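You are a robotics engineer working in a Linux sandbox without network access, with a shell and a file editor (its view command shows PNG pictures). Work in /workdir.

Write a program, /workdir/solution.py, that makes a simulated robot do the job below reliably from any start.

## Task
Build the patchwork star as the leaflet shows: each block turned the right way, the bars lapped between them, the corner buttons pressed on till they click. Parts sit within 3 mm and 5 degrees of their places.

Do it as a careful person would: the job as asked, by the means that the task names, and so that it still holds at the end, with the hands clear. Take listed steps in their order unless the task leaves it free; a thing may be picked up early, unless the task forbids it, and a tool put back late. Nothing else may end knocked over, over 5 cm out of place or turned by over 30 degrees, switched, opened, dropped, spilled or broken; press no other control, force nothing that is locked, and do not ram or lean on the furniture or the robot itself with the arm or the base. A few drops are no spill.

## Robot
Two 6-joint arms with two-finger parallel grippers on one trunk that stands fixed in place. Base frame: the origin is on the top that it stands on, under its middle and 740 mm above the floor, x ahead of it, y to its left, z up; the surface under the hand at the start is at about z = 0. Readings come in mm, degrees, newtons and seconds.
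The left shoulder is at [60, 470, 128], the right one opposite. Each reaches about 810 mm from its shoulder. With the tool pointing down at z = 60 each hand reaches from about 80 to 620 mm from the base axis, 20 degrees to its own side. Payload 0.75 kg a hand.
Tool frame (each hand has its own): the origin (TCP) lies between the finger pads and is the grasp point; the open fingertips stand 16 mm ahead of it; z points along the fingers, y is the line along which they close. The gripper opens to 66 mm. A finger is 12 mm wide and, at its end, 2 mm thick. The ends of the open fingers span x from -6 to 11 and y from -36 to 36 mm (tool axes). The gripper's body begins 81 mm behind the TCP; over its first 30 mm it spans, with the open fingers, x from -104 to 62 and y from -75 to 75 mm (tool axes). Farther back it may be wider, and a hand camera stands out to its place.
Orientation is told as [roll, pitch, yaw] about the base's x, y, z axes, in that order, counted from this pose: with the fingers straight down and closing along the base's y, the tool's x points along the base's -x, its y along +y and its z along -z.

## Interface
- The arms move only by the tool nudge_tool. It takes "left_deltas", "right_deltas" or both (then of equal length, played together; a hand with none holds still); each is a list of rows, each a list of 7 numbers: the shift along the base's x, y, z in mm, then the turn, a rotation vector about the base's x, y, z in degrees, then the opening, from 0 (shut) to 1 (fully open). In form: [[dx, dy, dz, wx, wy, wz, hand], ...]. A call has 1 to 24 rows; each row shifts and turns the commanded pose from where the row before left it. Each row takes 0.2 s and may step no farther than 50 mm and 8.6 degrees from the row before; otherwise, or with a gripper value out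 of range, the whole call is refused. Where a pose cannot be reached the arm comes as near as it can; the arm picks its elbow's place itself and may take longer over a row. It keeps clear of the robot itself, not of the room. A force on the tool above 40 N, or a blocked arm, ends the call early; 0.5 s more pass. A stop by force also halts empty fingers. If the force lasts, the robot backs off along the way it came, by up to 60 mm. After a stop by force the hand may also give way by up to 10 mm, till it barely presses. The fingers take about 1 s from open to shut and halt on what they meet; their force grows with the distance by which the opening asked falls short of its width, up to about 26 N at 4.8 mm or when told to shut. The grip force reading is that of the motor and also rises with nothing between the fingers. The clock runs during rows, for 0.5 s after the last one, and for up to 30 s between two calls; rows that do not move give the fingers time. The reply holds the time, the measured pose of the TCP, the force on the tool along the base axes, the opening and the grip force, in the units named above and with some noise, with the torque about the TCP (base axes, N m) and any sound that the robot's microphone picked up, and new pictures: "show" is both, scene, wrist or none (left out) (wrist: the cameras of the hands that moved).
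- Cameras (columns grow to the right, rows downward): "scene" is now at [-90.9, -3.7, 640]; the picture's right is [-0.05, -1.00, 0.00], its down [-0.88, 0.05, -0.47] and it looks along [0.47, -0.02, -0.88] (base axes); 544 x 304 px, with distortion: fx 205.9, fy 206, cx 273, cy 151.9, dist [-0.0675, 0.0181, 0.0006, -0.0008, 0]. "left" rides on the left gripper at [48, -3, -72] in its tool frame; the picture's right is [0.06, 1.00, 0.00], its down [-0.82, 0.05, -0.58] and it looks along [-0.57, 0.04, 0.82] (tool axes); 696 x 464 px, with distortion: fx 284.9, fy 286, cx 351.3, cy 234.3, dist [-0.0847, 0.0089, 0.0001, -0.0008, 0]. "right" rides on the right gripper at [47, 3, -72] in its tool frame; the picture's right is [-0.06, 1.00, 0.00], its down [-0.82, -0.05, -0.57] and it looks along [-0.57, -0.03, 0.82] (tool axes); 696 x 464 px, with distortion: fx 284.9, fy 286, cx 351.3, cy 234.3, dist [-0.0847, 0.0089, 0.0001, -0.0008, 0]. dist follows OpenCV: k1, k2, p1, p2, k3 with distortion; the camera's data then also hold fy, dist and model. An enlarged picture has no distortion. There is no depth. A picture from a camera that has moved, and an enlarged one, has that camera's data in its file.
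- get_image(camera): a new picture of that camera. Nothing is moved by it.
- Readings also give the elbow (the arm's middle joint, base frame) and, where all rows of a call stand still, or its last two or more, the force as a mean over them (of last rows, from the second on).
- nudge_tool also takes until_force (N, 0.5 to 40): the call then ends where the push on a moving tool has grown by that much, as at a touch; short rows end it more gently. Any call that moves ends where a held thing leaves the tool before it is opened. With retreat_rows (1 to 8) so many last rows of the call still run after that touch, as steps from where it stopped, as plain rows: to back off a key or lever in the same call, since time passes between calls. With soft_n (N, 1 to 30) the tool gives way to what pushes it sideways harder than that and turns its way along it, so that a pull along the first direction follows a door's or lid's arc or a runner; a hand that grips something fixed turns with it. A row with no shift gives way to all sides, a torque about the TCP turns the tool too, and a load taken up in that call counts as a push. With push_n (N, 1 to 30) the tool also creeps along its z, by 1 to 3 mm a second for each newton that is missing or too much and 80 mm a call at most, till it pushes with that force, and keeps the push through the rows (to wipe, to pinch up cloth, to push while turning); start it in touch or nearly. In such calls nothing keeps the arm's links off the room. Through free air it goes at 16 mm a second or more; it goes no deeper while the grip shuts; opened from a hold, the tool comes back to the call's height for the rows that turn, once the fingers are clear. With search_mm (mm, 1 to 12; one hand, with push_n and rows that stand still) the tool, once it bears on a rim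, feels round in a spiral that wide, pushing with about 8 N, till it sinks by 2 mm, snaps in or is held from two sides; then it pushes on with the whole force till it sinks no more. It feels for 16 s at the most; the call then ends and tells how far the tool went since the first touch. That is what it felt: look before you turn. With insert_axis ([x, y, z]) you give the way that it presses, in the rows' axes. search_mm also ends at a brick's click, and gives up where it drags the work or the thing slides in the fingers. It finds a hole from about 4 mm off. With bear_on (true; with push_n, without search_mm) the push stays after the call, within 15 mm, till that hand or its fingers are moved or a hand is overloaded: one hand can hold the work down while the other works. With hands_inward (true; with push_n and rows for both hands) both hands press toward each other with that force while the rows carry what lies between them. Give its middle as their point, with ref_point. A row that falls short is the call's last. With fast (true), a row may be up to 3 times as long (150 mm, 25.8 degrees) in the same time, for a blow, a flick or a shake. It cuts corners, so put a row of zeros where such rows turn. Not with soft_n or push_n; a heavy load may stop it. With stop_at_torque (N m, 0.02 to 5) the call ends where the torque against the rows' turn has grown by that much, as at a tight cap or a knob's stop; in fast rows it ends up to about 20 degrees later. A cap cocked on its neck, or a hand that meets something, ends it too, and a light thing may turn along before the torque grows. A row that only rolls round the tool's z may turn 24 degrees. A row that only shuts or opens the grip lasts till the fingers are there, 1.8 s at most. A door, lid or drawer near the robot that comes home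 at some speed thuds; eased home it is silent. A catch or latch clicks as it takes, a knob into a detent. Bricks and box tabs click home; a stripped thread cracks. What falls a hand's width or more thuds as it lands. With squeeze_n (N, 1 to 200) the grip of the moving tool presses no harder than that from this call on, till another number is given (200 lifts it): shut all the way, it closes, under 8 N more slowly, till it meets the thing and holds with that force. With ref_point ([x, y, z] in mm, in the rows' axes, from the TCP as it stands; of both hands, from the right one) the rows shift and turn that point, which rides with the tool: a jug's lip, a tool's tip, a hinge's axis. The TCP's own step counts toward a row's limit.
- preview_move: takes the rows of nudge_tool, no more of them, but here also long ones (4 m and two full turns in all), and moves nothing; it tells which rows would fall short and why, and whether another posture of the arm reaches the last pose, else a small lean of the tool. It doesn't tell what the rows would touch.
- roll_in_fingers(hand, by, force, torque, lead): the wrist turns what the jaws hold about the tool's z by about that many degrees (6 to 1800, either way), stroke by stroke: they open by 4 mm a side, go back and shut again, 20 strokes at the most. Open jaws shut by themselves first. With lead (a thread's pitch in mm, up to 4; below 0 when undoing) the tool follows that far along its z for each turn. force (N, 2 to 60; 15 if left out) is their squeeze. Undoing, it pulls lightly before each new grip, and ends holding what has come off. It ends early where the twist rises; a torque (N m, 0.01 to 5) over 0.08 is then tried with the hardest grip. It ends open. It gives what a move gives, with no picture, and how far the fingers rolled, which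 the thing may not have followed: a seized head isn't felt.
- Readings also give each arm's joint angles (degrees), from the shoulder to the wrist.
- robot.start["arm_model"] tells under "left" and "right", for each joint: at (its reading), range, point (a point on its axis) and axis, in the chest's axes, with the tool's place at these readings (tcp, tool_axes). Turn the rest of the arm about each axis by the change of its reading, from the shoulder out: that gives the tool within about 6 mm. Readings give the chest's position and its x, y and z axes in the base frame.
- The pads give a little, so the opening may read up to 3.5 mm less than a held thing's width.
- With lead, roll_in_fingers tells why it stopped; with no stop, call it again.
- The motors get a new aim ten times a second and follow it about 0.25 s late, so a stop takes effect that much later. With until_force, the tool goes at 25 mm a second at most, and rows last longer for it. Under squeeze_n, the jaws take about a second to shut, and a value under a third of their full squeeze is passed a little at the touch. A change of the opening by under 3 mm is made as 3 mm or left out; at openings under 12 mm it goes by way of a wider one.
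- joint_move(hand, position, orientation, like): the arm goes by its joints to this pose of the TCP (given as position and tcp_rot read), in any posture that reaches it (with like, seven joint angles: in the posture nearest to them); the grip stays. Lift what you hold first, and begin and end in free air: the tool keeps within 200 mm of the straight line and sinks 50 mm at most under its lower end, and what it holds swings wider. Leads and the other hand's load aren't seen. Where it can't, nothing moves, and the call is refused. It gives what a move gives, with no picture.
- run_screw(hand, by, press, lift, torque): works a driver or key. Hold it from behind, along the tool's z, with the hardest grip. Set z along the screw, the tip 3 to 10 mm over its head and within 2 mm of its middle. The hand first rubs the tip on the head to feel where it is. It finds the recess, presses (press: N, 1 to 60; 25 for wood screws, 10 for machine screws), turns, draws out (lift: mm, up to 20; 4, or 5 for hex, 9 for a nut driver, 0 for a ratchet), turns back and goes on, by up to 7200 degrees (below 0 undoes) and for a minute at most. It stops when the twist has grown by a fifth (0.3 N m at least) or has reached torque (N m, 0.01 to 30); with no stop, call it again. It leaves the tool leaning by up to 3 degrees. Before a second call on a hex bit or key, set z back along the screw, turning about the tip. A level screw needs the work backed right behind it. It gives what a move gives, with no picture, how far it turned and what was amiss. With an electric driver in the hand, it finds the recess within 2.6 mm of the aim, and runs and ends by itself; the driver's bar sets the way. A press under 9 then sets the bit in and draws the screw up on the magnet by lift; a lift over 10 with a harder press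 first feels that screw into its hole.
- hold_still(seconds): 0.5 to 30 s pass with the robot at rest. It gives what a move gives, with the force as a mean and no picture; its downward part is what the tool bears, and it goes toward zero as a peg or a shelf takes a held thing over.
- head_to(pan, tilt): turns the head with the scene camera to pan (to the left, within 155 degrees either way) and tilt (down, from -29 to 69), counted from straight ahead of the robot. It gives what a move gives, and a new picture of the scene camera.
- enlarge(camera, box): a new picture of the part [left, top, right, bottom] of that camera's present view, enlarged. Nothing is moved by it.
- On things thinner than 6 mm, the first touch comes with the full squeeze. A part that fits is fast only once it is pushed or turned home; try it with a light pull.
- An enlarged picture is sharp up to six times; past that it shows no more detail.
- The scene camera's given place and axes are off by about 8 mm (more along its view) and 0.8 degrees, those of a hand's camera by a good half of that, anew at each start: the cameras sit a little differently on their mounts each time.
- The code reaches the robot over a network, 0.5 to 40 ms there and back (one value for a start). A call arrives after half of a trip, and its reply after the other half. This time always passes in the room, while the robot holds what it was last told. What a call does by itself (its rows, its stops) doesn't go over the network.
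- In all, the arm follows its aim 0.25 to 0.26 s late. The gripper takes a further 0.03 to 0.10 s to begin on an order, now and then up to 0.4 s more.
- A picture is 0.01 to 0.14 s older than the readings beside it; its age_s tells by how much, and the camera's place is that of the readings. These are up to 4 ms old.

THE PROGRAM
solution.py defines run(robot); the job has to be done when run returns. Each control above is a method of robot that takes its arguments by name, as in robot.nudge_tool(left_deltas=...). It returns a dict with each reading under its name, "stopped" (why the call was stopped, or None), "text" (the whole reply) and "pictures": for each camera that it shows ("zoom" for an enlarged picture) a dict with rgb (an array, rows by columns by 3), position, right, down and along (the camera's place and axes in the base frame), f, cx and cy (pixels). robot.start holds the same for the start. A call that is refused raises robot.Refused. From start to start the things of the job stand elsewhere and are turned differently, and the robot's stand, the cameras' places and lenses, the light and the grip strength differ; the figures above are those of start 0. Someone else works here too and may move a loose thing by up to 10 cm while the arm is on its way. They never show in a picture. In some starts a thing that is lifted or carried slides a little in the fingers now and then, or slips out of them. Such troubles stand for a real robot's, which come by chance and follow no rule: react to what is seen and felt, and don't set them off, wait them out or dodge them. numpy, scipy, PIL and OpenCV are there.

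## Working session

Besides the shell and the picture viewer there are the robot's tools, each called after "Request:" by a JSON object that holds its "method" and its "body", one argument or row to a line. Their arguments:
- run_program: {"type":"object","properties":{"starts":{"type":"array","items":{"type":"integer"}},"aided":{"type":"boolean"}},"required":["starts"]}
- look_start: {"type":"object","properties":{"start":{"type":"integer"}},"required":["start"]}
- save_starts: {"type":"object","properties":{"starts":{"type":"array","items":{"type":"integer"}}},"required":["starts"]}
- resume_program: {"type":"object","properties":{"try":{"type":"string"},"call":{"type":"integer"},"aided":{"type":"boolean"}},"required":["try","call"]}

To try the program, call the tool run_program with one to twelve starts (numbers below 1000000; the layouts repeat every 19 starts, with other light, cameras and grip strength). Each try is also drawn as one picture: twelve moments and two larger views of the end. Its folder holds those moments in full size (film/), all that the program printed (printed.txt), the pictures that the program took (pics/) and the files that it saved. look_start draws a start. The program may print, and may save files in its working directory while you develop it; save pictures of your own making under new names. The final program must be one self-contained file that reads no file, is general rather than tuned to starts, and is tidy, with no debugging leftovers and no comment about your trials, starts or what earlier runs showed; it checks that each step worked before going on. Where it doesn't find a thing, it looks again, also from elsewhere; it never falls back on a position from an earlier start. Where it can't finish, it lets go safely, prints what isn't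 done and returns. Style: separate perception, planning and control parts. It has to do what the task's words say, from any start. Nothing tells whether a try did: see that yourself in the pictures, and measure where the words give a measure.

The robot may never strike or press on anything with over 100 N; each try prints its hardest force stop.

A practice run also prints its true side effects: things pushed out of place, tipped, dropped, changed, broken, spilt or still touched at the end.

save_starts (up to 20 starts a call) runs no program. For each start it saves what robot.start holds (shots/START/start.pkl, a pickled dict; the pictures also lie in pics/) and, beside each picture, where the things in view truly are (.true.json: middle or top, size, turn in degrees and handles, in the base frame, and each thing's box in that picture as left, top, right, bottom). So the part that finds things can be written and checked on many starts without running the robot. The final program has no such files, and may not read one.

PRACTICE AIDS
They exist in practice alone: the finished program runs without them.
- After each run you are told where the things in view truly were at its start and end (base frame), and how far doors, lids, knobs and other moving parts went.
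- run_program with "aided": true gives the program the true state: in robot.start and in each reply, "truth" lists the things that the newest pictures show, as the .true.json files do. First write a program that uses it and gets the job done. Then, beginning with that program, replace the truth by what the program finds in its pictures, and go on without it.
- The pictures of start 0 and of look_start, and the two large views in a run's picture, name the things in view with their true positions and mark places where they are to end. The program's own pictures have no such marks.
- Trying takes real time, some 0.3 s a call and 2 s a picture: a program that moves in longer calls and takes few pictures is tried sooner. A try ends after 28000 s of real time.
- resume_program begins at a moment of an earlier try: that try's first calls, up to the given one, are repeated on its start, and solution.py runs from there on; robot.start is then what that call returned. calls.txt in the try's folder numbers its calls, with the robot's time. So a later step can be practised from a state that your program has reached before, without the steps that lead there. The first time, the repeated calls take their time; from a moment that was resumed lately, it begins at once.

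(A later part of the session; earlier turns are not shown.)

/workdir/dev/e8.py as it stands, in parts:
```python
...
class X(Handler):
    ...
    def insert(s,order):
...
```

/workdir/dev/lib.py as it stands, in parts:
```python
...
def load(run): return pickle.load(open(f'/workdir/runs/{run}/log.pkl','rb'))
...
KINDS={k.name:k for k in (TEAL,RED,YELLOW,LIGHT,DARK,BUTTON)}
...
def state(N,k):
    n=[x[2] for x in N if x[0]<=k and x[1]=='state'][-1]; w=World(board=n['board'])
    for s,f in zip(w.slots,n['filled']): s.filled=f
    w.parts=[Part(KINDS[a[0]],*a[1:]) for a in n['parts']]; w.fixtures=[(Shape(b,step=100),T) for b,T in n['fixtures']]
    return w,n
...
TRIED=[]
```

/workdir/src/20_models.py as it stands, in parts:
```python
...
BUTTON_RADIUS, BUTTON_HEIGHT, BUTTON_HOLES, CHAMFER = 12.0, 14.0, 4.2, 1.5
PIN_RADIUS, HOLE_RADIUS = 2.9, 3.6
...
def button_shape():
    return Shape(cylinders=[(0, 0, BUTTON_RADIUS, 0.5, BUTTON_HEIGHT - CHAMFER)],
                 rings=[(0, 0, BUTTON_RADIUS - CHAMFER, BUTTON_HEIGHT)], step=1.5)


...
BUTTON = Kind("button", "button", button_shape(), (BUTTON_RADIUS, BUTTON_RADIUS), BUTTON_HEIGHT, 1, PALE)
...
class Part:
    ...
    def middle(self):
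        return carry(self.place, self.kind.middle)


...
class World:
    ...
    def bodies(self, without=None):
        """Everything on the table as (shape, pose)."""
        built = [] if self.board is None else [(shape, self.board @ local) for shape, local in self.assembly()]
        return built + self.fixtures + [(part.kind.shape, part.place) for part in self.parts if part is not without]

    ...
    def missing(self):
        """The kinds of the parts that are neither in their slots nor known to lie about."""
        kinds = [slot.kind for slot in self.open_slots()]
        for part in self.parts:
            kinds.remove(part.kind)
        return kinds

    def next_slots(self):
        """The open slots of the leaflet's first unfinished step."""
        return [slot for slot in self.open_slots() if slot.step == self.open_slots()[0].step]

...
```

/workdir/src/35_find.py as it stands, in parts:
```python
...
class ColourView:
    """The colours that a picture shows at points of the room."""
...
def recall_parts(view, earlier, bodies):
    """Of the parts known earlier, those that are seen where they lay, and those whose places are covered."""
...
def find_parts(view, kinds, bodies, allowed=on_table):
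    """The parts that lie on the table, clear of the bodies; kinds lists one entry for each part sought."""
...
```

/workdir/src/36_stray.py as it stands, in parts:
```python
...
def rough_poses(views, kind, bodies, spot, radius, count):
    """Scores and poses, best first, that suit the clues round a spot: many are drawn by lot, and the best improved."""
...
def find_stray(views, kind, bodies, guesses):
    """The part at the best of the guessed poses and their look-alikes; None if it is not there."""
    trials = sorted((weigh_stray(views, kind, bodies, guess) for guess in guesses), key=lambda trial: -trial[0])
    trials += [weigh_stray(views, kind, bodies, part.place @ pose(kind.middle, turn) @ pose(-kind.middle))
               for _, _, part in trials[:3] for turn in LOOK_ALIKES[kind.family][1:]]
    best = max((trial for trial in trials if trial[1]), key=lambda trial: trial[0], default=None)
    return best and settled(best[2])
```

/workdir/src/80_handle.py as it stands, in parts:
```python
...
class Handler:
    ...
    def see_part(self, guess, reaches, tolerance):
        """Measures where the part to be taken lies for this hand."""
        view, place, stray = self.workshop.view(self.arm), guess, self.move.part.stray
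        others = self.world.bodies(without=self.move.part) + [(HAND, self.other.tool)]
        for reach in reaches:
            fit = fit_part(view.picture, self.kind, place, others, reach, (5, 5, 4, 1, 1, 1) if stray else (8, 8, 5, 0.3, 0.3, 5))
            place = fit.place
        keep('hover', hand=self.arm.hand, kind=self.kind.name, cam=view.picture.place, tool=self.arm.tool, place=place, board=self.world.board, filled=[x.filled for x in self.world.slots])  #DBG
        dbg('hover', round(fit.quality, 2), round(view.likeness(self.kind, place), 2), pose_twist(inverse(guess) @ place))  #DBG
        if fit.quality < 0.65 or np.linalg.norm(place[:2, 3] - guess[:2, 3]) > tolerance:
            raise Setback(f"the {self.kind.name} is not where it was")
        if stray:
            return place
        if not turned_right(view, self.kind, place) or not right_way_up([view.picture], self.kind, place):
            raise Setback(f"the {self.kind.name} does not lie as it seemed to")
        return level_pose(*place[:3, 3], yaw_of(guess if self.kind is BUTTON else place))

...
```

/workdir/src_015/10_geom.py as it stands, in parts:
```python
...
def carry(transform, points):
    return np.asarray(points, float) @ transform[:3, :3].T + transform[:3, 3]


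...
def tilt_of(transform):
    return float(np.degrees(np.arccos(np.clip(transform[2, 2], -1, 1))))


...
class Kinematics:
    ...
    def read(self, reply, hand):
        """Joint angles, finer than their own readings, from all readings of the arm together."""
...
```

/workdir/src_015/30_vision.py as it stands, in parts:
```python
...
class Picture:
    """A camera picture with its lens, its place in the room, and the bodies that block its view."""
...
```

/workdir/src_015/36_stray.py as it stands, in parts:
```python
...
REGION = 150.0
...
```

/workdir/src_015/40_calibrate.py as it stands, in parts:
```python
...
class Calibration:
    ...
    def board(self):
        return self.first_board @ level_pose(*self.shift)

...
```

View /workdir/tmp/a.png

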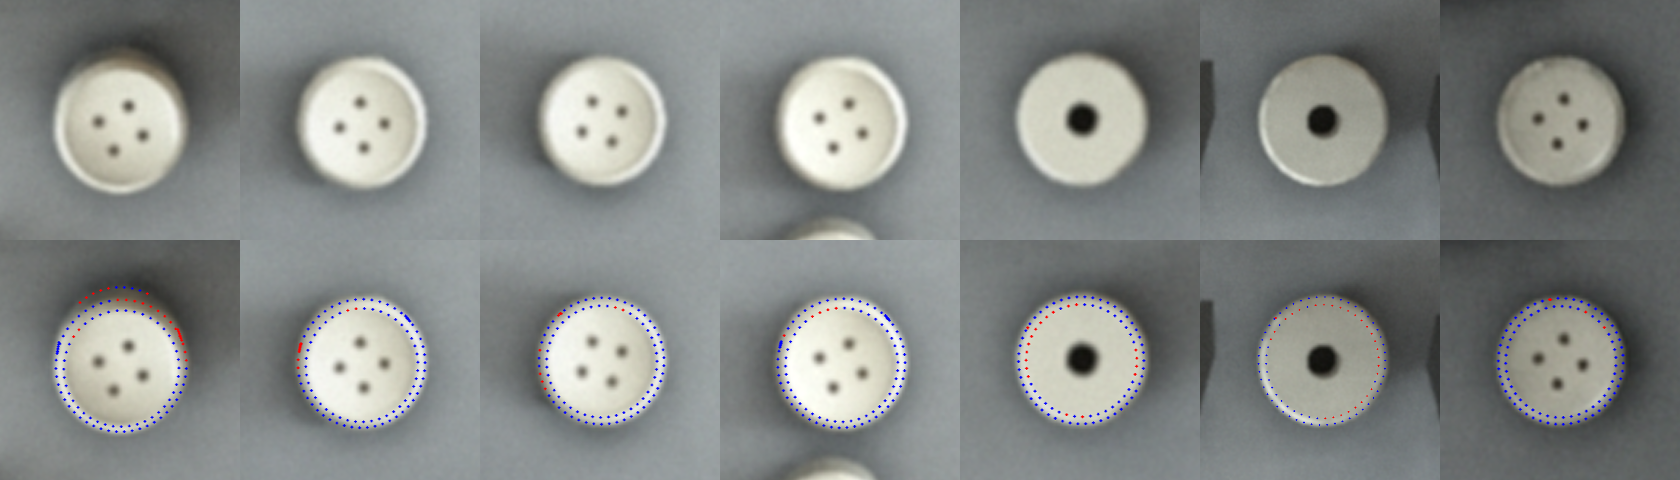

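```bash
cd /workdir && python3 - <<'EOF'
p='src/20_models.py'; s=open(p).read()
s=s.replace("rings=[(0, 0, BUTTON_RADIUS - CHAMFER, BUTTON_HEIGHT)], step=1.5)","rings=[(0, 0, BUTTON_RADIUS - CHAMFER, BUTTON_HEIGHT), (0, 0, PIN_RADIUS, 0.5)], step=1.5)")
open(p,'w').write(s)
p='src/80_handle.py'; s=open(p).read()
s=s.replace("if fit.quality < 0.65 or np","if fit.quality < (0.55 if self.kind is BUTTON else 0.68) or np")
open(p,'w').write(s)
EOF
cat > tmp/ev.py <<'EOF'
import os; os.environ['OMP_NUM_THREADS']='1'; os.environ['OPENBLAS_NUM_THREADS']='1'
import sys; sys.path.insert(0,'/workdir/dev'); from lib import *
import lib, multiprocessing as mp
cv2.setNumThreads(1)
cases=pickle.load(open('tmp/cases.pkl','rb'))
def setup(c):
    n=c['seek']; views=[ColourView(Picture({**d,'rgb':cv2.imdecode(d['rgb'],1)},place,bl),white) for d,place,bl,white in n['views']]
    w,_=state([c['state']],10**6); return views,w,KINDS[n['kind']],n['spot']
def one(i):
    c=cases[i]; views,w,kind,spot=setup(c); note=''
    if c['run'][-3:]=='103' and c['k']<250 or c['run'][-3:]=='101' and 270<c['k']<330:
        old,_=state([c['prev']],10**6); lost={'103':(401,393),'101':(487,532)}[c['run'][-3:]]
        earlier=[p for p in old.parts if np.linalg.norm(p.middle[:2]-lost)>15]; w.parts=[]
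        seen,cov=recall_parts(views[-1],earlier,w.bodies()); w.parts=seen+cov; new=find_parts(views[-1],w.missing(),w.bodies()); w.parts+=new
        note=f' cov{len(cov)} new{[p.middle.round() for p in new]} miss{[k.name for k in w.missing()]}'
        if not w.missing(): return f'{i} '+note
        kind=w.missing()[0]
    t=time.time()
    s,p=rough_poses(views[-1:],kind,w.bodies(),spot,REGION,1)[0]; lead=carry(p,kind.middle)
    R=rough_poses(views,kind,w.bodies(),*((lead[:2],VICINITY) if s>.9 else (spot,REGION)),4); t1=time.time(); TRIED.clear()
    part=find_stray(views,kind,w.bodies(),[p for _,p in R]+[p]+[w.board@x.local for x in w.next_slots() if x.kind is kind])
    T=[(np.array(p),v) for p,v in c['truth'].items() if v[0].split()[-1]==kind.family]
    d=lambda m:min([999]+[np.linalg.norm(m-p) for p,_ in T])
    tt=[v[1] for p,v in T if abs(p[:2]-spot).max()<170]
    ok=[x for x in TRIED if not x[3]]; b=max(ok or TRIED,key=lambda x:x[0])
    return f"{i} {kind.name[:4]} {tt} h{s:.2f} d{d(lead):.0f} a{R[0][0]:.2f} {'FOUND' if part else 'none'} d{d(b[6].middle):.0f} t{tilt_of(b[6].place):.0f} ev{b[0]:.1f} q{b[1]:.2f} l{b[2]:.2f} {'sunk'*bool(b[3])}"+note
if __name__=='__main__':
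    with mp.Pool(2) as P:
        for r in P.imap(one,[int(x) for x in sys.argv[1:]]): print(r,flush=True)
EOF
time timeout 560 python3 tmp/ev.py 1 2 3 4 9 13 18 21 22 23 24 30 35 41 42 46 47 48 49 51 52 53 54 55 56 57 58 59 60 61 62 63 64 65 66 68 69 70 72 73 75 76 78 79 80 82 83 84 142 143 146 147 148 153 154 155 | paste - - | sed 's/  */ /g'
```

```text
1 butt [] h1.30 d999 a0.79 FOUND d999 t174 ev2.5 q0.88 l0.83 	2 ligh [90] h1.50 d4 a0.57 FOUND d3 t91 ev2.6 q0.89 l0.95 
3 ligh [90] h1.50 d3 a0.55 FOUND d3 t90 ev2.0 q0.87 l0.95 	4 ligh [] h0.55 d197 a0.41 none d199 t1 ev0.8 q0.95 l1.00 sunk
9 ligh [95, 90] h1.63 d7 a0.66 FOUND d2 t95 ev3.4 q1.00 l0.93 	13 butt [] h0.53 d999 a0.53 none d999 t19 ev1.6 q0.92 l1.00 sunk
18 ligh [] h0.57 d197 a0.48 none d248 t1 ev-0.0 q0.54 l0.25 	21 ligh [90, 0] h0.97 d31 a0.34 none d136 t7 ev0.6 q0.73 l0.22 sunk
22 ligh [90, 0] h0.99 d20 a0.34 none d136 t6 ev0.6 q0.73 l0.24 sunk	23 ligh [90, 0] h0.97 d20 a0.35 FOUND d2 t92 ev3.6 q0.93 l0.90 
24 ligh [0] h0.51 d6 a0.31 none d69 t1 ev0.5 q0.67 l0.41 	30 ligh [] h0.51 d198 a0.38 none d196 t29 ev1.1 q0.78 l0.97 sunk
35 ligh [] h0.52 d196 a0.20 none d196 t167 ev0.2 q0.70 l0.94 	41 dark [] h0.95 d24 a0.89 FOUND d2 t62 ev3.4 q0.96 l1.00 
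42 dark [60] h1.59 d3 a0.76 FOUND d2 t62 ev3.4 q0.96 l1.00 	46 dark [] h0.50 d999 a0.30 none d999 t1 ev0.6 q0.98 l1.00 sunk
47 dark [] h0.50 d999 a0.39 none d999 t2 ev0.9 q0.74 l0.62 	48 dark [] h0.53 d999 a0.29 none d999 t9 ev0.8 q0.74 l0.59 sunk
49 dark [] h0.52 d999 a0.32 none d999 t5 ev0.7 q0.74 l0.55 	51 dark [] h0.49 d999 a0.36 none d999 t178 ev1.1 q0.80 l1.00 sunk
52 dark [] h1.66 d999 a0.83 FOUND d999 t92 ev3.4 q0.94 l1.00 	53 butt [] h1.41 d999 a1.03 FOUND d999 t2 ev4.2 q0.90 l1.00 
54 red [23] h1.43 d18 a0.42 none d47 t55 ev-2.1 q0.28 l0.57 	55 red [23] h1.43 d16 a0.43 FOUND d3 t23 ev3.3 q0.97 l0.98 
56 teal [] h0.62 d272 a0.41 none d238 t162 ev-0.2 q0.51 l0.00 cov2 new[] miss['teal block']	57 teal [23, 0] h1.40 d28 a0.90 FOUND d3 t23 ev3.5 q0.93 l1.00 cov2 new[] miss['teal block']
58 teal [23, 0] h1.40 d55 a0.89 FOUND d3 t23 ev3.5 q0.93 l1.00 cov2 new[] miss['teal block']	59 teal [0] h1.58 d31 a0.50 FOUND d3 t1 ev3.2 q0.89 l1.00 
60 teal [0] h1.58 d30 a0.50 FOUND d3 t1 ev3.7 q0.93 l1.00 	61 teal [0] h1.51 d32 a1.00 FOUND d3 t0 ev3.4 q0.96 l1.00 
62 teal [0] h1.51 d31 a0.48 none d17 t44 ev0.9 q0.68 l0.79 sunk	63 teal [0] h1.53 d31 a0.98 FOUND d3 t0 ev3.5 q0.97 l1.00 
64 teal [] h0.75 d105 a0.44 none d111 t2 ev1.0 q0.71 l0.74 sunk	65 teal [34] h1.63 d3 a0.53 FOUND d2 t33 ev3.3 q0.94 l1.00 
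66 ligh [91] h1.64 d4 a0.94 FOUND d3 t91 ev2.5 q0.94 l0.89 	68 red [31] h1.45 d9 a0.95 FOUND d7 t29 ev3.9 q0.98 l1.00 
69 teal [31] h1.63 d7 a0.50 FOUND d7 t30 ev3.8 q0.98 l1.00 	70 teal [2] h1.48 d36 a0.84 FOUND d7 t2 ev2.6 q0.84 l1.00 
72 ligh [74] h1.48 d15 a1.19 FOUND d8 t75 ev3.7 q0.95 l0.99 	73 ligh [0] h1.14 d11 a0.82 FOUND d6 t1 ev3.4 q0.94 l1.00 
75 ligh [90] h1.62 d6 a0.60 FOUND d9 t90 ev3.0 q0.85 l0.99 	76 dark [] h0.45 d219 a0.32 none d354 t91 ev0.7 q0.69 l0.18 
78 dark [180] h0.95 d16 a0.32 none d18 t7 ev1.0 q0.73 l1.00 	79 red [0, 0, 0] h1.31 d46 a0.78 FOUND d5 t1 ev3.1 q0.94 l0.97 cov1 new[] miss['red block']
80 red [0, 0, 0] h1.34 d33 a0.71 FOUND d5 t2 ev3.0 q0.95 l1.00 cov1 new[] miss['red block']	82 red [0, 0, 0] h1.31 d46 a0.43 none d28 t27 ev0.6 q0.64 l0.91 cov1 new[] miss['red block']
83 red [0, 0, 0] h1.34 d33 a0.80 FOUND d5 t1 ev3.3 q0.96 l1.00 cov1 new[] miss['red block']	84 red [] h0.52 d206 a0.47 none d205 t6 ev1.1 q0.85 l0.71 sunk cov0 new[] miss['red block']
142 red [28] h1.50 d7 a0.51 FOUND d6 t28 ev3.4 q0.90 l0.95 	143 red [19] h1.60 d6 a1.64 FOUND d5 t19 ev3.3 q0.92 l1.00 
146 butt [] h1.79 d999 a1.15 FOUND d999 t0 ev4.1 q0.90 l1.00 	147 butt [] h1.59 d999 a1.03 FOUND d999 t97 ev3.5 q0.91 l1.00 
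148 butt [] h1.58 d999 a0.53 FOUND d999 t96 ev4.4 q0.95 l1.00 	153 butt [] h1.40 d999 a0.90 FOUND d999 t26 ev4.6 q0.94 l0.96 
154 butt [] h1.57 d999 a0.52 FOUND d999 t96 ev4.1 q0.91 l0.96 	155 butt [] h1.79 d999 a0.60 FOUND d999 t5 ev3.3 q0.90 l1.00 
real	4m11.694s
user	7m51.887s
sys	0m24.363s
```

```bash
cd /workdir && ls && wc -l src/*.py dev/*.py && cat dev/build.sh && cat dev/rec.py
```

```text
dev
pics
runs
shots
solution.py
src
src_013
src_014
src_015
start0
tmp
    14 src/00_head.py
   214 src/10_geom.py
   308 src/20_models.py
   180 src/30_vision.py
   234 src/35_find.py
   147 src/36_stray.py
    79 src/37_track.py
    54 src/40_calibrate.py
   355 src/50_plan.py
   184 src/60_arm.py
   203 src/70_workshop.py
   278 src/80_handle.py
   153 src/90_job.py
    12 dev/brief.py
     7 dev/calls.py
    24 dev/e1.py
    19 dev/e2.py
    33 dev/e3.py
    67 dev/e4.py
    69 dev/e5.py
    15 dev/e6.py
    43 dev/e7.py
    78 dev/e8.py
    18 dev/e9.py
    26 dev/kin.py
    83 dev/lib.py
    17 dev/mont.py
     4 dev/ov.py
    20 dev/plot.py
    49 dev/rec.py
    22 dev/seeks.py
    15 dev/sum.py
    11 dev/sv.py
    21 dev/tries.py
   120 dev/trk.py
    26 dev/x2.py
    92 dev/xlib.py
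  3294 total
#!/bin/bash
# development build: sources + recorder; optional argument: python to append (e.g. STAGE.update(...))
cd /workdir && (cat src/*.py dev/rec.py; echo "$1") > solution.py && python3 -c "import ast;ast.parse(open('solution.py').read())" && wc -l solution.py
import pickle, time, traceback
np.set_printoptions(suppress=True,precision=2,linewidth=200)
REC=[]
def dbg(*a):
    with open('dbg.txt','a') as f: print(len(REC[0].log)-1 if REC else '',*[round(v,2) if isinstance(v,float) else v for v in a],file=f)
class Rec:
    """development wrapper: logs every call"""
    def __init__(s,robot):
        s.robot=robot; s.start=robot.start; s.Refused=robot.Refused; s.t0=time.time(); s.tag=None
        s.log=[('start',{},s.strip(robot.start),None)]; s.extra=lambda:{}; REC[:]=[s]; s.notes=[]
    def strip(s,r):
        o={k:v for k,v in r.items() if k!='pictures'}
        o['pictures']={c:{k:(v if k!='rgb' else cv2.imencode('.png',v)[1]) for k,v in p.items()} for c,p in r.get('pictures',{}).items()}
        return o
    def __getattr__(s,name):
        def f(**kw):
            r=getattr(s.robot,name)(**kw)
            s.log.append((name,kw,s.strip(r),dict(tag=s.tag,t=time.time()-s.t0,**s.extra())))
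            return r
        return f
    def save(s): pickle.dump(s.log,open('log.pkl','wb')); pickle.dump(s.notes,open('notes.pkl','wb')); print('real time',round(time.time()-s.t0))
def keep(what,**kw): REC[0].notes.append((len(REC[0].log)-1,what,kw))
def snapshot(w):
    keep('state',board=w.world.board,filled=[s.filled for s in w.world.slots],parts=[(p.kind.name,p.place,p.stray) for p in w.world.parts],
         fixtures=[(s.boxes,T) for s,T in w.world.fixtures],errors={h:a.model.errors for h,a in w.arms.items()},
         mounts={h:a.model.rated_mount for h,a in w.arms.items()},aims={h:a.aim for h,a in w.arms.items()},
         head=w.head_correction,whites=dict(w.whites),busy=w.busy and w.busy.hand)
STAGE=dict(block=0,bar=0,button=0,roll=0.0,most=0)
LOT=[]
def stage(job,move):
    """practice only: lets a part fall on its way, to exercise the recovery"""
    ws=job.workshop
    if not LOT: LOT[:]=[np.random.default_rng(int(REC[0].start['pictures']['scene']['rgb'].sum())),0]
    rng=LOT[0]
    if rng.random()>=STAGE[move.part.kind.family] or LOT[1]>=STAGE['most']: return
    LOT[1]+=1
    h=Handler(ws,move); h.take(); arm=h.arm; K=arm.kinematics
    end=shifted(move.goal,(CARRY_HEIGHT-move.goal[2,3])*UP)@inverse(arm.cargo.place)
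    t=rng.uniform(.1,1); mid=K.forward(K.route(arm.angles,arm.angles_for(end),[t])[0])
    roll=0
    if rng.random()<STAGE['roll']:
        roll=rng.uniform(30,50)*rng.choice([-1,1]); tilted=shifted(mid,25*UP)@twist_pose((0,0,0,roll,0,0))
        if K.margin(K.solve(tilted))>3: mid=tilted
        else: roll=0
    ws.swing(arm,mid)
    dbg('STAGED',move.part.kind.name,h.place[:3,3],round(t,2),round(roll))
    arm.open_to(66); arm.open_to(0); ws.swing(arm,end)
    raise Setback('staged drop')
TRIED=[]
```

```bash
cd /workdir && cat src/00_head.py src/10_geom.py src/20_models.py
```

```text
"""Builds the patchwork star: nine blocks, three light bars, four dark bars and four buttons.

Parts of this file: geometry, models of the parts, perception, planning, control, and the job itself.
Lengths are in mm and angles in degrees; poses are 4 x 4 matrices.
"""
import functools
import itertools
from dataclasses import dataclass, field

import cv2
import numpy as np
from scipy.optimize import least_squares, linear_sum_assignment
from scipy.spatial.transform import Rotation

# ======================================================================================
# Geometry
# ======================================================================================

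HANDS = ("left", "right")
UP = np.array([0.0, 0.0, 1.0])
FINGERS_DOWN = np.diag([-1.0, 1.0, -1.0])


def rotation(vector):
    return cv2.Rodrigues(np.radians(np.asarray(vector, float)))[0]


def rotation_vector(matrix):
    return Rotation.from_matrix(matrix).as_rotvec(degrees=True)


def pose(position=(0, 0, 0), matrix=None):
    result = np.eye(4)
    result[:3, 3] = position
    if matrix is not None:
        result[:3, :3] = matrix
    return result


def level_pose(x, y, z=0.0, yaw=0.0):
    return pose((x, y, z), rotation((0, 0, yaw)))


def tool_pose(position, yaw, lean):
    """Fingers down and turned by yaw; a positive lean brings the hand's camera over the fingertips."""
    return pose(position, rotation((0, 0, yaw)) @ rotation((0, lean, 0)) @ FINGERS_DOWN)


def inverse(transform):
    back = transform[:3, :3].T
    return pose(-back @ transform[:3, 3], back)


def carry(transform, points):
    return np.asarray(points, float) @ transform[:3, :3].T + transform[:3, 3]


def twist_pose(twist):
    return pose(twist[:3], rotation(twist[3:]))


def pose_twist(transform):
    return np.r_[transform[:3, 3], rotation_vector(transform[:3, :3])]


def shifted(transform, shift):
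    return pose(shift) @ transform


def unit(vector):
    return vector / np.linalg.norm(vector)


def wrap(angle, period=360.0):
    return (angle + period / 2) % period - period / 2


def yaw_of(transform):
    return float(np.degrees(np.arctan2(transform[1, 0], transform[0, 0])))


def tilt_of(transform):
    return float(np.degrees(np.arccos(np.clip(transform[2, 2], -1, 1))))


def nearest_rotation(matrix):
    left, _, right = np.linalg.svd(matrix)
    return left @ right


def camera_pose(data):
    return pose(data["position"], nearest_rotation(np.c_[data["right"], data["down"], data["along"]]))


class Kinematics:
    """Closed-form model of one arm; q holds waist, shoulder, elbow and the three wrist joints."""

    JOINTS = [0, 1, 3, 4, 5, 6]

    def __init__(self, start, hand):
        model = start["arm_model"][hand]
        points = np.array(model["point"], float)
        self.sign = np.sign(model["axis"][0][2])
        self.shoulder = points[1] + np.round(start["chest position"])
        self.limits = np.array(model["range"], float)[self.JOINTS]
        upper = points[3] - points[1]
        self.upper = np.linalg.norm(upper)
        self.fore = np.linalg.norm(points[5] - points[3])
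        self.hand = np.linalg.norm(np.array(model["tcp"]) - points[5])
        azimuth = np.radians(self.sign * model["at"][0])
        outward = upper[:2] @ [np.cos(azimuth), np.sin(azimuth)]
        self.bend = np.degrees(np.arctan2(outward, upper[2])) - model["at"][1]

    def chain(self, q):
        """Returns the elbow, the wrist's middle, the tool's pose and the six joint axes."""
        waist = rotation((0, 0, self.sign * q[0]))
        elbow = self.shoulder + self.upper * (waist @ rotation((0, q[1] + self.bend, 0)))[:, 2]
        forearm = waist @ rotation((0, q[1] + q[2], 0)) @ rotation((0, 0, self.sign * q[3]))
        wrist = elbow + self.fore * forearm[:, 2]
        tool = forearm @ rotation((0, q[4], 0)) @ rotation((0, 0, self.sign * q[5]))
        axes = np.array([self.sign * UP, waist[:, 1], waist[:, 1],
                         self.sign * forearm[:, 2], forearm[:, 1], self.sign * tool[:, 2]])
        return elbow, wrist, pose(wrist + self.hand * tool[:, 2], tool), axes

    def forward(self, q):
        return self.chain(q)[2]

    def load(self, q):
        """Rough torque, in N m, that the arm's weight puts on each joint."""
        elbow, wrist, tool, axes = self.chain(q)
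        on_wrist = 0.8 * (carry(tool, (-10, 0, -100)) - wrist)
        on_elbow = on_wrist + 1.45 * (wrist - elbow)
        on_shoulder = on_elbow + 2.2 * (elbow - self.shoulder)
        levers = np.array([on_shoulder, on_shoulder, on_elbow, on_wrist, on_wrist, on_wrist])
        return 9.81e-3 * (levers[:, 0] * axes[:, 1] - levers[:, 1] * axes[:, 0])

    def solve(self, tool):
        """Joint angles with the elbow up and the wrist bent downward, or None out of reach."""
        x, y, z = tool[:3, 3] - self.hand * tool[:3, 2] - self.shoulder
        reach = np.sqrt(x * x + y * y + z * z)
        cosine = (reach ** 2 - self.upper ** 2 - self.fore ** 2) / (2 * self.upper * self.fore)
        if abs(cosine) >= 1:
            return None
        knee = np.arccos(cosine)
        upper = np.arctan2(np.hypot(x, y), z) - np.arctan2(self.fore * np.sin(knee), self.upper + self.fore * cosine)
        azimuth, upper, knee = np.degrees([np.arctan2(y, x), upper, knee])
        w = (rotation((0, 0, azimuth)) @ rotation((0, upper + knee, 0))).T @ tool[:3, :3]
        roll, pitch, spin = np.degrees([np.arctan2(w[1, 2], w[0, 2]), np.arccos(np.clip(w[2, 2], -1, 1)),
                                        np.arctan2(w[2, 1], -w[2, 0])])
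        return np.array([self.sign * azimuth, upper - self.bend, knee + self.bend,
                         self.sign * roll, pitch, self.sign * spin])

    def jacobian(self, q, point):
        """Shift of a point that rides on the tool, and the tool's turn, for one degree of each joint."""
        elbow, wrist, _, axes = self.chain(q)
        levers = point - np.array([self.shoulder, self.shoulder, elbow, wrist, wrist, wrist])
        return np.c_[np.radians(np.cross(axes, levers)), axes].T

    def margin(self, q):
        """Degrees left to the nearest joint limit, stretched elbow or straight wrist."""
        if q is None:
            return -np.inf
        return min((q - self.limits[:, 0]).min(), (self.limits[:, 1] - q).min(),
                   q[2] - self.bend - 12, q[4] - 10, 100 - abs(q[3]))

    def read(self, reply, hand):
        """Joint angles, finer than their own readings, from all readings of the arm together."""
        angles = np.array(reply[hand + "_joint angles"], float)[self.JOINTS]
        turn = Rotation.from_euler("xyz", reply[hand + "_tcp_rot"], degrees=True).as_matrix() @ FINGERS_DOWN

        def misfit(q):
            elbow, _, tool, _ = self.chain(q)
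            return np.r_[tool[:3, 3] - reply[hand + "_position"], 0.7 * (elbow - reply[hand + "_elbow"]),
                         2 * rotation_vector(tool[:3, :3] @ turn.T), 2 * (q - angles)]

        here = misfit(angles)
        slopes = np.array([misfit(angles + step) - here for step in np.eye(6) * 0.01]).T / 0.01
        return angles - np.linalg.lstsq(slopes, here, rcond=None)[0]

    def route(self, q_from, q_to, fractions):
        """Joint angles on a way that swings the wrist round the shoulder and keeps a held thing level."""
        ends = [self.chain(q) for q in (q_from, q_to)]
        polar = [np.array([np.hypot(*(wrist - self.shoulder)[:2]), np.radians(self.sign * q[0]), wrist[2]])
                 for (_, wrist, _, _), q in zip(ends, (q_from, q_to))]
        first, last = (tool[:3, :3] for _, _, tool, _ in ends)
        rough = self.sign * ((q_to[0] - q_from[0]) - (q_to[5] - q_from[5]))
        exact = np.degrees(np.arctan2(last[1, 1], last[0, 1]) - np.arctan2(first[1, 1], first[0, 1]))
        yaw = rough + wrap(exact - rough)
        rest = rotation_vector(first.T @ rotation((0, 0, -yaw)) @ last)
        way = []
        for t in fractions:
            radius, azimuth, height = polar[0] + t * (polar[1] - polar[0])
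            turn = rotation((0, 0, yaw * t)) @ first @ rotation(rest * t)
            wrist = np.r_[self.shoulder[:2] + radius * np.array([np.cos(azimuth), np.sin(azimuth)]), height]
            way.append(self.solve(pose(wrist + self.hand * turn[:, 2], turn)))
        return way


class ArmModel:
    """Where one hand and its camera truly are for given joint readings.

    errors holds six joint offsets, six joint flexes per N m of load, and the twist of the camera's mount.
    """

    SPREAD = np.array([3] * 6 + [0.01, 0.1, 0.3, 0.7, 0.5, 0.3] + [4, 4, 7, 0.4, 0.4, 0.4])

    def __init__(self, start, hand):
        self.kinematics = Kinematics(start, hand)
        rated_tool = self.kinematics.forward(self.kinematics.read(start, hand))
        self.rated_mount = inverse(rated_tool) @ camera_pose(start["pictures"][hand])
        self.errors = np.zeros(len(self.SPREAD))

    @property
    def mount(self):
        return self.rated_mount @ twist_pose(self.errors[12:])

    def true_angles(self, q):
        return q + self.errors[:6] + self.errors[6:12] * self.kinematics.load(q + self.errors[:6])

    def readings(self, angles):
        """The joint readings at which the joints truly stand at these angles."""
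        q = angles - self.errors[:6]
        for _ in range(2):
            q = q + angles - self.true_angles(q)
        return q

    def tool(self, q):
        return self.kinematics.forward(self.true_angles(q))

# ======================================================================================
# Models of the parts and of the finished star
# ======================================================================================

PITCH = 71.0
PLATE = 12.0
STUD_HALF, STUD = 10.0, 8.0
BLOCK_HALF, BLOCK_HEIGHT = 27.0, 18.0
BAR_HALF_LENGTH, BAR_HALF_WIDTH, BAR_HEIGHT, LAP = 114.5, 8.0, 28.0, 14.0
BUTTON_RADIUS, BUTTON_HEIGHT, BUTTON_HOLES, CHAMFER = 12.0, 14.0, 4.2, 1.5
PIN_RADIUS, HOLE_RADIUS = 2.9, 3.6
SHORT_PIN_TOP, TALL_PIN_TOP = PLATE + 11.5, PLATE + 36.5
RIM = 1.5 * PITCH
GRAZING = 0.13


def lattice(xs, ys, zs):
    return np.stack(np.meshgrid(xs, ys, zs, indexing="ij"), axis=-1).reshape(-1, 3).astype(float)


class Shape:
    """A union of boxes and upright cylinders, with sample points along its edges and markings.

    A box is (low corner, high corner), a cylinder (x, y, radius, bottom, top), a ring (x, y, radius, z)
    and a line (one end, other end). Outer edges are rounded with the given radius.
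    """

    def __init__(self, boxes=(), cylinders=(), rings=(), lines=(), rounding=0.0, step=3.0):
        self.boxes = np.array(boxes, float).reshape(-1, 2, 3)
        self.cylinders = np.array(cylinders, float).reshape(-1, 5)
        self.rounding, self.colours = rounding, 0
        self.hulls = np.array([lattice(*box.T) for box in self.boxes] + [
            lattice((x - r, x + r), (y - r, y + r), (bottom, top)) for x, y, r, bottom, top in self.cylinders])
        self.low, self.high = self.hulls.min((0, 1)), self.hulls.max((0, 1))
        edges = [edge for box in self.boxes for edge in self._box_edges(box, step)]
        for x, y, radius, bottom, top in self.cylinders:
            edges += self._circle(x, y, radius, top, UP, step) + self._circle(x, y, radius, bottom, -UP, step)
        for x, y, radius, z in rings:
            edges += self._circle(x, y, radius, z, 0 * UP, step)
        for first, last in np.array(lines, float).reshape(-1, 2, 3):
            length = np.linalg.norm(last - first)
            edges += [(point, (last - first) / length, 0 * UP, 0 * UP)
                      for point in np.linspace(first, last, int(length / step))]
        self.points, self.tangents, self.faces_a, self.faces_b = np.array(edges).transpose(1, 0, 2)

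    def _box_edges(self, box, step):
        for axis in range(3):
            along, a, b = np.roll(np.eye(3), -axis, axis=0)
            count = max(1, int(np.ptp(box[:, axis]) / step))
            places = box[0, axis] + (np.arange(count) + 0.5) / count * np.ptp(box[:, axis])
            for i, j in itertools.product((0, 1), repeat=2):
                points = places[:, None] * along + a * box[i] + b * box[j]
                filled = sum(self._in_boxes(points + 0.05 * (u * a + v * b)).astype(int)
                             for u in (-1, 1) for v in (-1, 1))
                for point in points[filled == 1]:
                    yield point, along, (2 * i - 1) * a, (2 * j - 1) * b

    @staticmethod
    def _circle(x, y, radius, z, face, step):
        angles = np.linspace(0, 2 * np.pi, max(12, int(2 * np.pi * radius / step)), endpoint=False)
        spokes = np.c_[np.cos(angles), np.sin(angles), 0 * angles]
        return [(radius * spoke + (x, y, z), np.cross(UP, spoke), abs(face[2]) * spoke, face) for spoke in spokes]

    def _in_boxes(self, points):
        return ((points[:, None] > self.boxes[:, 0]) & (points[:, None] < self.boxes[:, 1])).all(2).any(1)

    def outline(self, eye):
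        """Points of the edges that face the eye, where they appear from there, and their tangents."""
        sight = (eye - self.points) / np.linalg.norm(eye - self.points, axis=1, keepdims=True)
        a, b = ((sight * faces).sum(1, keepdims=True) for faces in (self.faces_a, self.faces_b))
        bulge = np.where(np.minimum(a, b) < GRAZING, abs(b) * self.faces_a + abs(a) * self.faces_b, self.faces_a + self.faces_b)
        bulge /= np.linalg.norm(bulge, axis=1, keepdims=True) + 1e-9
        clear = (np.maximum(a, b)[:, 0] > GRAZING) | ~self.faces_a.any(1)
        points = [(self.points + self.rounding * (bulge - self.faces_a - self.faces_b))[clear]]
        sharp, tangents = [self.points[clear]], [self.tangents[clear]]
        for x, y, radius, bottom, top in self.cylinders:
            toward = eye[:2] - (x, y)
            opening = np.arccos(min(1.0, radius / (np.linalg.norm(toward) + 1e-9)))
            heights = np.linspace(bottom, top, 8)[1:-1, None] * UP
            for angle in np.arctan2(toward[1], toward[0]) + np.array([-opening, opening]):
                flank = heights + (x + radius * np.cos(angle), y + radius * np.sin(angle), 0)
                points, sharp, tangents = points + [flank], sharp + [flank], tangents + [np.tile(UP, (6, 1))]
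        facing = ~self.hides(eye, np.vstack(sharp))
        return np.vstack(points)[facing], np.vstack(tangents)[facing]

    def hides(self, eye, points, shrink=0.1):
        """Tells for each point whether the shape stands between it and the eye."""
        rays = points - eye
        rays = np.where(abs(rays) < 1e-9, 1e-9, rays)
        hidden = np.zeros(len(points), bool)
        for low, high in self.boxes:
            a, b = (low + shrink - eye) / rays, (high - shrink - eye) / rays
            enter, leave = np.minimum(a, b).max(1), np.maximum(a, b).min(1)
            hidden |= (enter < leave) & (enter < 1) & (leave > 0)
        for x, y, radius, bottom, top in self.cylinders:
            origin = eye[:2] - (x, y)
            square, linear = (rays[:, :2] ** 2).sum(1), rays[:, :2] @ origin
            root = np.sqrt(np.maximum(linear ** 2 - square * (origin @ origin - (radius - shrink) ** 2), 0))
            a, b = (bottom + shrink - eye[2]) / rays[:, 2], (top - shrink - eye[2]) / rays[:, 2]
            enter = np.maximum((-linear - root) / square, np.minimum(a, b))
            leave = np.minimum((-linear + root) / square, np.maximum(a, b))
            hidden |= (enter < leave) & (enter < 1) & (leave > 0)
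        return hidden

    def distance(self, points):
        """Distance of each point from the shape; below zero inside."""
        excess = [np.maximum(low - points, points - high) for low, high in self.boxes]
        excess += [np.c_[np.linalg.norm(points[:, :2] - (x, y), axis=1) - radius,
                         np.maximum(bottom - points[:, 2], points[:, 2] - top)]
                   for x, y, radius, bottom, top in self.cylinders]
        return np.min([np.linalg.norm(np.maximum(e, 0), axis=1) + np.minimum(e.max(1), 0) for e in excess], axis=0)


def clearance(points, bodies, enough=12.0):
    """The least distance from the points to the bodies, up to what is enough."""
    least = enough
    for shape, where in bodies:
        local = (points - where[:3, 3]) @ where[:3, :3]
        near = ((local > shape.low - least) & (local < shape.high + least)).all(1)
        if near.any():
            least = min(least, shape.distance(local[near]).min())
        if least < 0:
            break
    return least


def slab(x, y, half_x, half_y, bottom, top):
    return (x - half_x, y - half_y, bottom), (x + half_x, y + half_y, top)


def bar_boxes(y, bottom, notches_up):
    beam, teeth = (bottom, bottom + LAP) if notches_up else (bottom + LAP, bottom)
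    return ([slab(0, y, BAR_HALF_LENGTH, BAR_HALF_WIDTH, beam, beam + LAP)]
            + [slab(i * PITCH, y, BLOCK_HALF, BAR_HALF_WIDTH, teeth, teeth + LAP) for i in (-1, 0, 1)])


def board_shape():
    """The board's fixed bar runs along its x axis, on its +y side."""
    studs = [slab(i * PITCH, j * PITCH, STUD_HALF, STUD_HALF, PLATE, PLATE + STUD)
             for i in (-1, 0, 1) for j in (-1, 0, 1)]
    pins = [(i * RIM, j * PITCH / 2, PIN_RADIUS, PLATE - 1, SHORT_PIN_TOP) for i in (-1, 1) for j in (-1, 1)]
    pins += [(i * RIM, j * RIM, PIN_RADIUS, PLATE - 1 + LAP * (j > 0), TALL_PIN_TOP) for i in (-1, 1) for j in (-1, 1)]
    return Shape([slab(0, 0, 122, 122, 3, PLATE)] + studs + bar_boxes(RIM, PLATE, True), pins, rounding=0.7)


def block_shape(split):
    """The coloured half of a split block points to its corner at +x, +y."""
    end, socket = BLOCK_HALF - 3, STUD_HALF * np.array([(1, 1, 0), (-1, 1, 0), (-1, -1, 0), (1, -1, 0)])
    seam = [((-end, end, BLOCK_HEIGHT), (end, -end, BLOCK_HEIGHT))] * split
    return Shape([slab(0, 0, BLOCK_HALF, BLOCK_HALF, 0, BLOCK_HEIGHT)], rounding=2.2, step=2.0,
                 lines=seam + list(zip(socket, np.roll(socket, 1, axis=0))))


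def bar_shape(notches_up):
    holes = [(i * RIM, 0, HOLE_RADIUS, LAP if notches_up else BAR_HEIGHT) for i in (-1, 1)]
    return Shape(bar_boxes(0, 0, notches_up), rings=holes, rounding=0.8)


def button_shape():
    return Shape(cylinders=[(0, 0, BUTTON_RADIUS, 0.5, BUTTON_HEIGHT - CHAMFER)],
                 rings=[(0, 0, BUTTON_RADIUS - CHAMFER, BUTTON_HEIGHT), (0, 0, PIN_RADIUS, 0.5)], step=1.5)


# Colours as (log red/green, log blue/green, log brightness) against the grey table, with their tolerances.
COLOURS = {
    "grey": ((0.0, 0.0, -0.15), (0.035, 0.04, 0.22)),
    "black": ((0.0, 0.0, -1.15), (0.05, 0.06, 0.3)),
    "white": ((0.0, -0.02, 0.36), (0.035, 0.04, 0.1)),
    "cream": ((0.04, -0.1, 0.36), (0.035, 0.05, 0.16)),
    "board": ((0.11, -0.23, 0.22), (0.035, 0.045, 0.3)),
    "light": ((0.18, -0.31, 0.0), (0.035, 0.045, 0.3)),
    "dark": ((0.3, -0.25, -0.7), (0.07, 0.07, 0.28)),
    "red": ((0.8, -0.06, -0.5), (0.22, 0.06, 0.35)),
    "teal": ((-0.65, 0.0, -0.4), (0.22, 0.06, 0.35)),
    "yellow": ((0.21, -0.9, -0.15), (0.05, 0.2, 0.35)),
}
PALE = ("white", "cream")


def colour_bits(*names):
    return sum(1 << list(COLOURS).index(name) for name in set(names))


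class Kind:
    """A sort of part: its shape, the turn after which it looks the same, and the colours it shows.

    probes are points inside it, paint the colours that show there, and halo points on the table around it.
    """

    def __init__(self, name, family, shape, half_size, height, symmetry, colours):
        self.name, self.family, self.shape, self.symmetry = name, family, shape, symmetry
        self.half_size, self.width, self.height = np.array(half_size, float), 2 * half_size[1], height
        self.pieces, self.middle = [(shape, np.eye(4))], height / 2 * UP
        self.colours = shape.colours = colour_bits(*colours)
        xs, ys = (np.linspace(3 - half, half - 3, int(np.clip(half / 2.7, 2, 14 if family == "bar" else 8)))
                  for half in half_size)
        probes = lattice(xs, ys, (4, LAP - 1, LAP + 1, height - 1) if family == "bar" else (4, height - 2))
        in_socket = (abs(probes) < (STUD_HALF + 1, STUD_HALF + 1, STUD)).all(1) & (family == "block")
        self.probes = probes[(shape.distance(probes) < 0) & ~in_socket]
        self.paint = np.full(len(self.probes), self.colours)
        if symmetry == 360:
            top, across = self.probes[:, 2] > height / 2, self.probes[:, :2].sum(1)
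            self.paint[top & (across > 3)] = colour_bits(colours[0])
            self.paint[top & (across < -3)] = colour_bits(*PALE)
        if family == "bar":
            self.paint[self.probes[:, 2] < height - 2] |= colour_bits("dark")
        if family == "board":
            self.paint[(abs(self.probes[:, :2]) < RIM).all(1)] = ~colour_bits("grey", "black")
        around = lattice(*(np.linspace(-half - 10, half + 10, int(np.clip(half / 5, 4, 12))) for half in half_size), [0])
        self.halo = around[(abs(around[:, :2]) > self.half_size + 9).any(1)]


BLOCK_SIZE, BAR_SIZE = (BLOCK_HALF, BLOCK_HALF), (BAR_HALF_LENGTH, BAR_HALF_WIDTH)
TEAL = Kind("teal block", "block", block_shape(True), BLOCK_SIZE, BLOCK_HEIGHT, 360, ("teal", *PALE))
RED = Kind("red block", "block", block_shape(True), BLOCK_SIZE, BLOCK_HEIGHT, 360, ("red", *PALE))
YELLOW = Kind("yellow block", "block", block_shape(False), BLOCK_SIZE, BLOCK_HEIGHT, 90, ("yellow",))
LIGHT = Kind("light bar", "bar", bar_shape(True), BAR_SIZE, BAR_HEIGHT, 180, ("light",))
DARK = Kind("dark bar", "bar", bar_shape(False), BAR_SIZE, BAR_HEIGHT, 180, ("dark",))
BUTTON = Kind("button", "button", button_shape(), (BUTTON_RADIUS, BUTTON_RADIUS), BUTTON_HEIGHT, 1, PALE)
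BOARD = Kind("board", "board", board_shape(), (122, 122), PLATE, 90, ("board", "light", "dark"))
TABLE = Shape([((-200, -900, -100), (800, 900, 0))], step=1000), np.eye(4)
ROBOT_FEET = Shape(cylinders=[(0, 0, 45, 0, 400), (60, 470, 105, 0, 150), (60, -470, 105, 0, 150)], step=100), np.eye(4)


@dataclass(eq=False)
class Slot:
    """A place of the finished star: the leaflet's step that fills it, and its pose on the board.

    catches are the heights over its seat at which the part meets the stud, pins, blocks or bars that guide it.
    """

    step: int
    kind: Kind
    local: np.ndarray
    catches: tuple
    filled: bool = False


def star_slots():
    """The star of the leaflet: teal corners pointing outward, and a red pinwheel round a yellow middle."""
    tall, short = TALL_PIN_TOP - PLATE, SHORT_PIN_TOP - PLATE
    slots = [Slot(2, YELLOW, level_pose(0, 0, PLATE), (STUD,)),
             Slot(3, LIGHT, level_pose(0, -RIM, PLATE), (tall, BLOCK_HEIGHT))]
    for quarter in (level_pose(0, 0, 0, yaw) for yaw in (0, 90, 180, 270)):
        slots += [Slot(2, TEAL, quarter @ level_pose(PITCH, PITCH, PLATE), (STUD,)),
                  Slot(2, RED, quarter @ level_pose(0, PITCH, PLATE, -90), (STUD,)),
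                  Slot(5, BUTTON, quarter @ level_pose(RIM, RIM, PLATE + BAR_HEIGHT), (tall - BAR_HEIGHT,))]
    for side in (-1, 1):
        slots += [Slot(3, LIGHT, level_pose(0, side * PITCH / 2, PLATE), (BLOCK_HEIGHT, short)),
                  Slot(4, DARK, level_pose(side * PITCH / 2, 0, PLATE, 90), (BAR_HEIGHT, BLOCK_HEIGHT, LAP)),
                  Slot(4, DARK, level_pose(side * RIM, 0, PLATE, 90), (BAR_HEIGHT, tall - LAP, LAP))]
    return sorted(slots, key=lambda slot: slot.step)


@dataclass(eq=False)
class Part:
    """A loose part. A stray does not stand upright on the table; a doubted one may not lie where it seems to."""

    kind: Kind
    place: np.ndarray
    stray: bool = False
    doubted: bool = False

    @property
    def middle(self):
        return carry(self.place, self.kind.middle)


@dataclass
class World:
    """What is known of the table: the board, its slots, the loose parts and what stands in the way."""

    board: np.ndarray = None
    slots: list = field(default_factory=star_slots)
    parts: list = field(default_factory=list)
    fixtures: list = field(default_factory=list)

    def assembly(self):
        """The board and the parts that sit on it, each as (shape, pose on the board)."""
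        return [(BOARD.shape, np.eye(4))] + [(slot.kind.shape, slot.local) for slot in self.slots if slot.filled]

    def bodies(self, without=None):
        """Everything on the table as (shape, pose)."""
        built = [] if self.board is None else [(shape, self.board @ local) for shape, local in self.assembly()]
        return built + self.fixtures + [(part.kind.shape, part.place) for part in self.parts if part is not without]

    def open_slots(self):
        return [slot for slot in self.slots if not slot.filled]

    def strays(self):
        """The parts that have fallen, the topmost first."""
        return sorted((part for part in self.parts if part.stray), key=lambda part: -part.middle[2])

    def missing(self):
        """The kinds of the parts that are neither in their slots nor known to lie about."""
        kinds = [slot.kind for slot in self.open_slots()]
        for part in self.parts:
            kinds.remove(part.kind)
        return kinds

    def next_slots(self):
        """The open slots of the leaflet's first unfinished step."""
        return [slot for slot in self.open_slots() if slot.step == self.open_slots()[0].step]

    def next_parts(self):
        """The loose parts that those slots take."""
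        return [part for part in self.parts if any(part.kind is slot.kind for slot in self.next_slots())]
```

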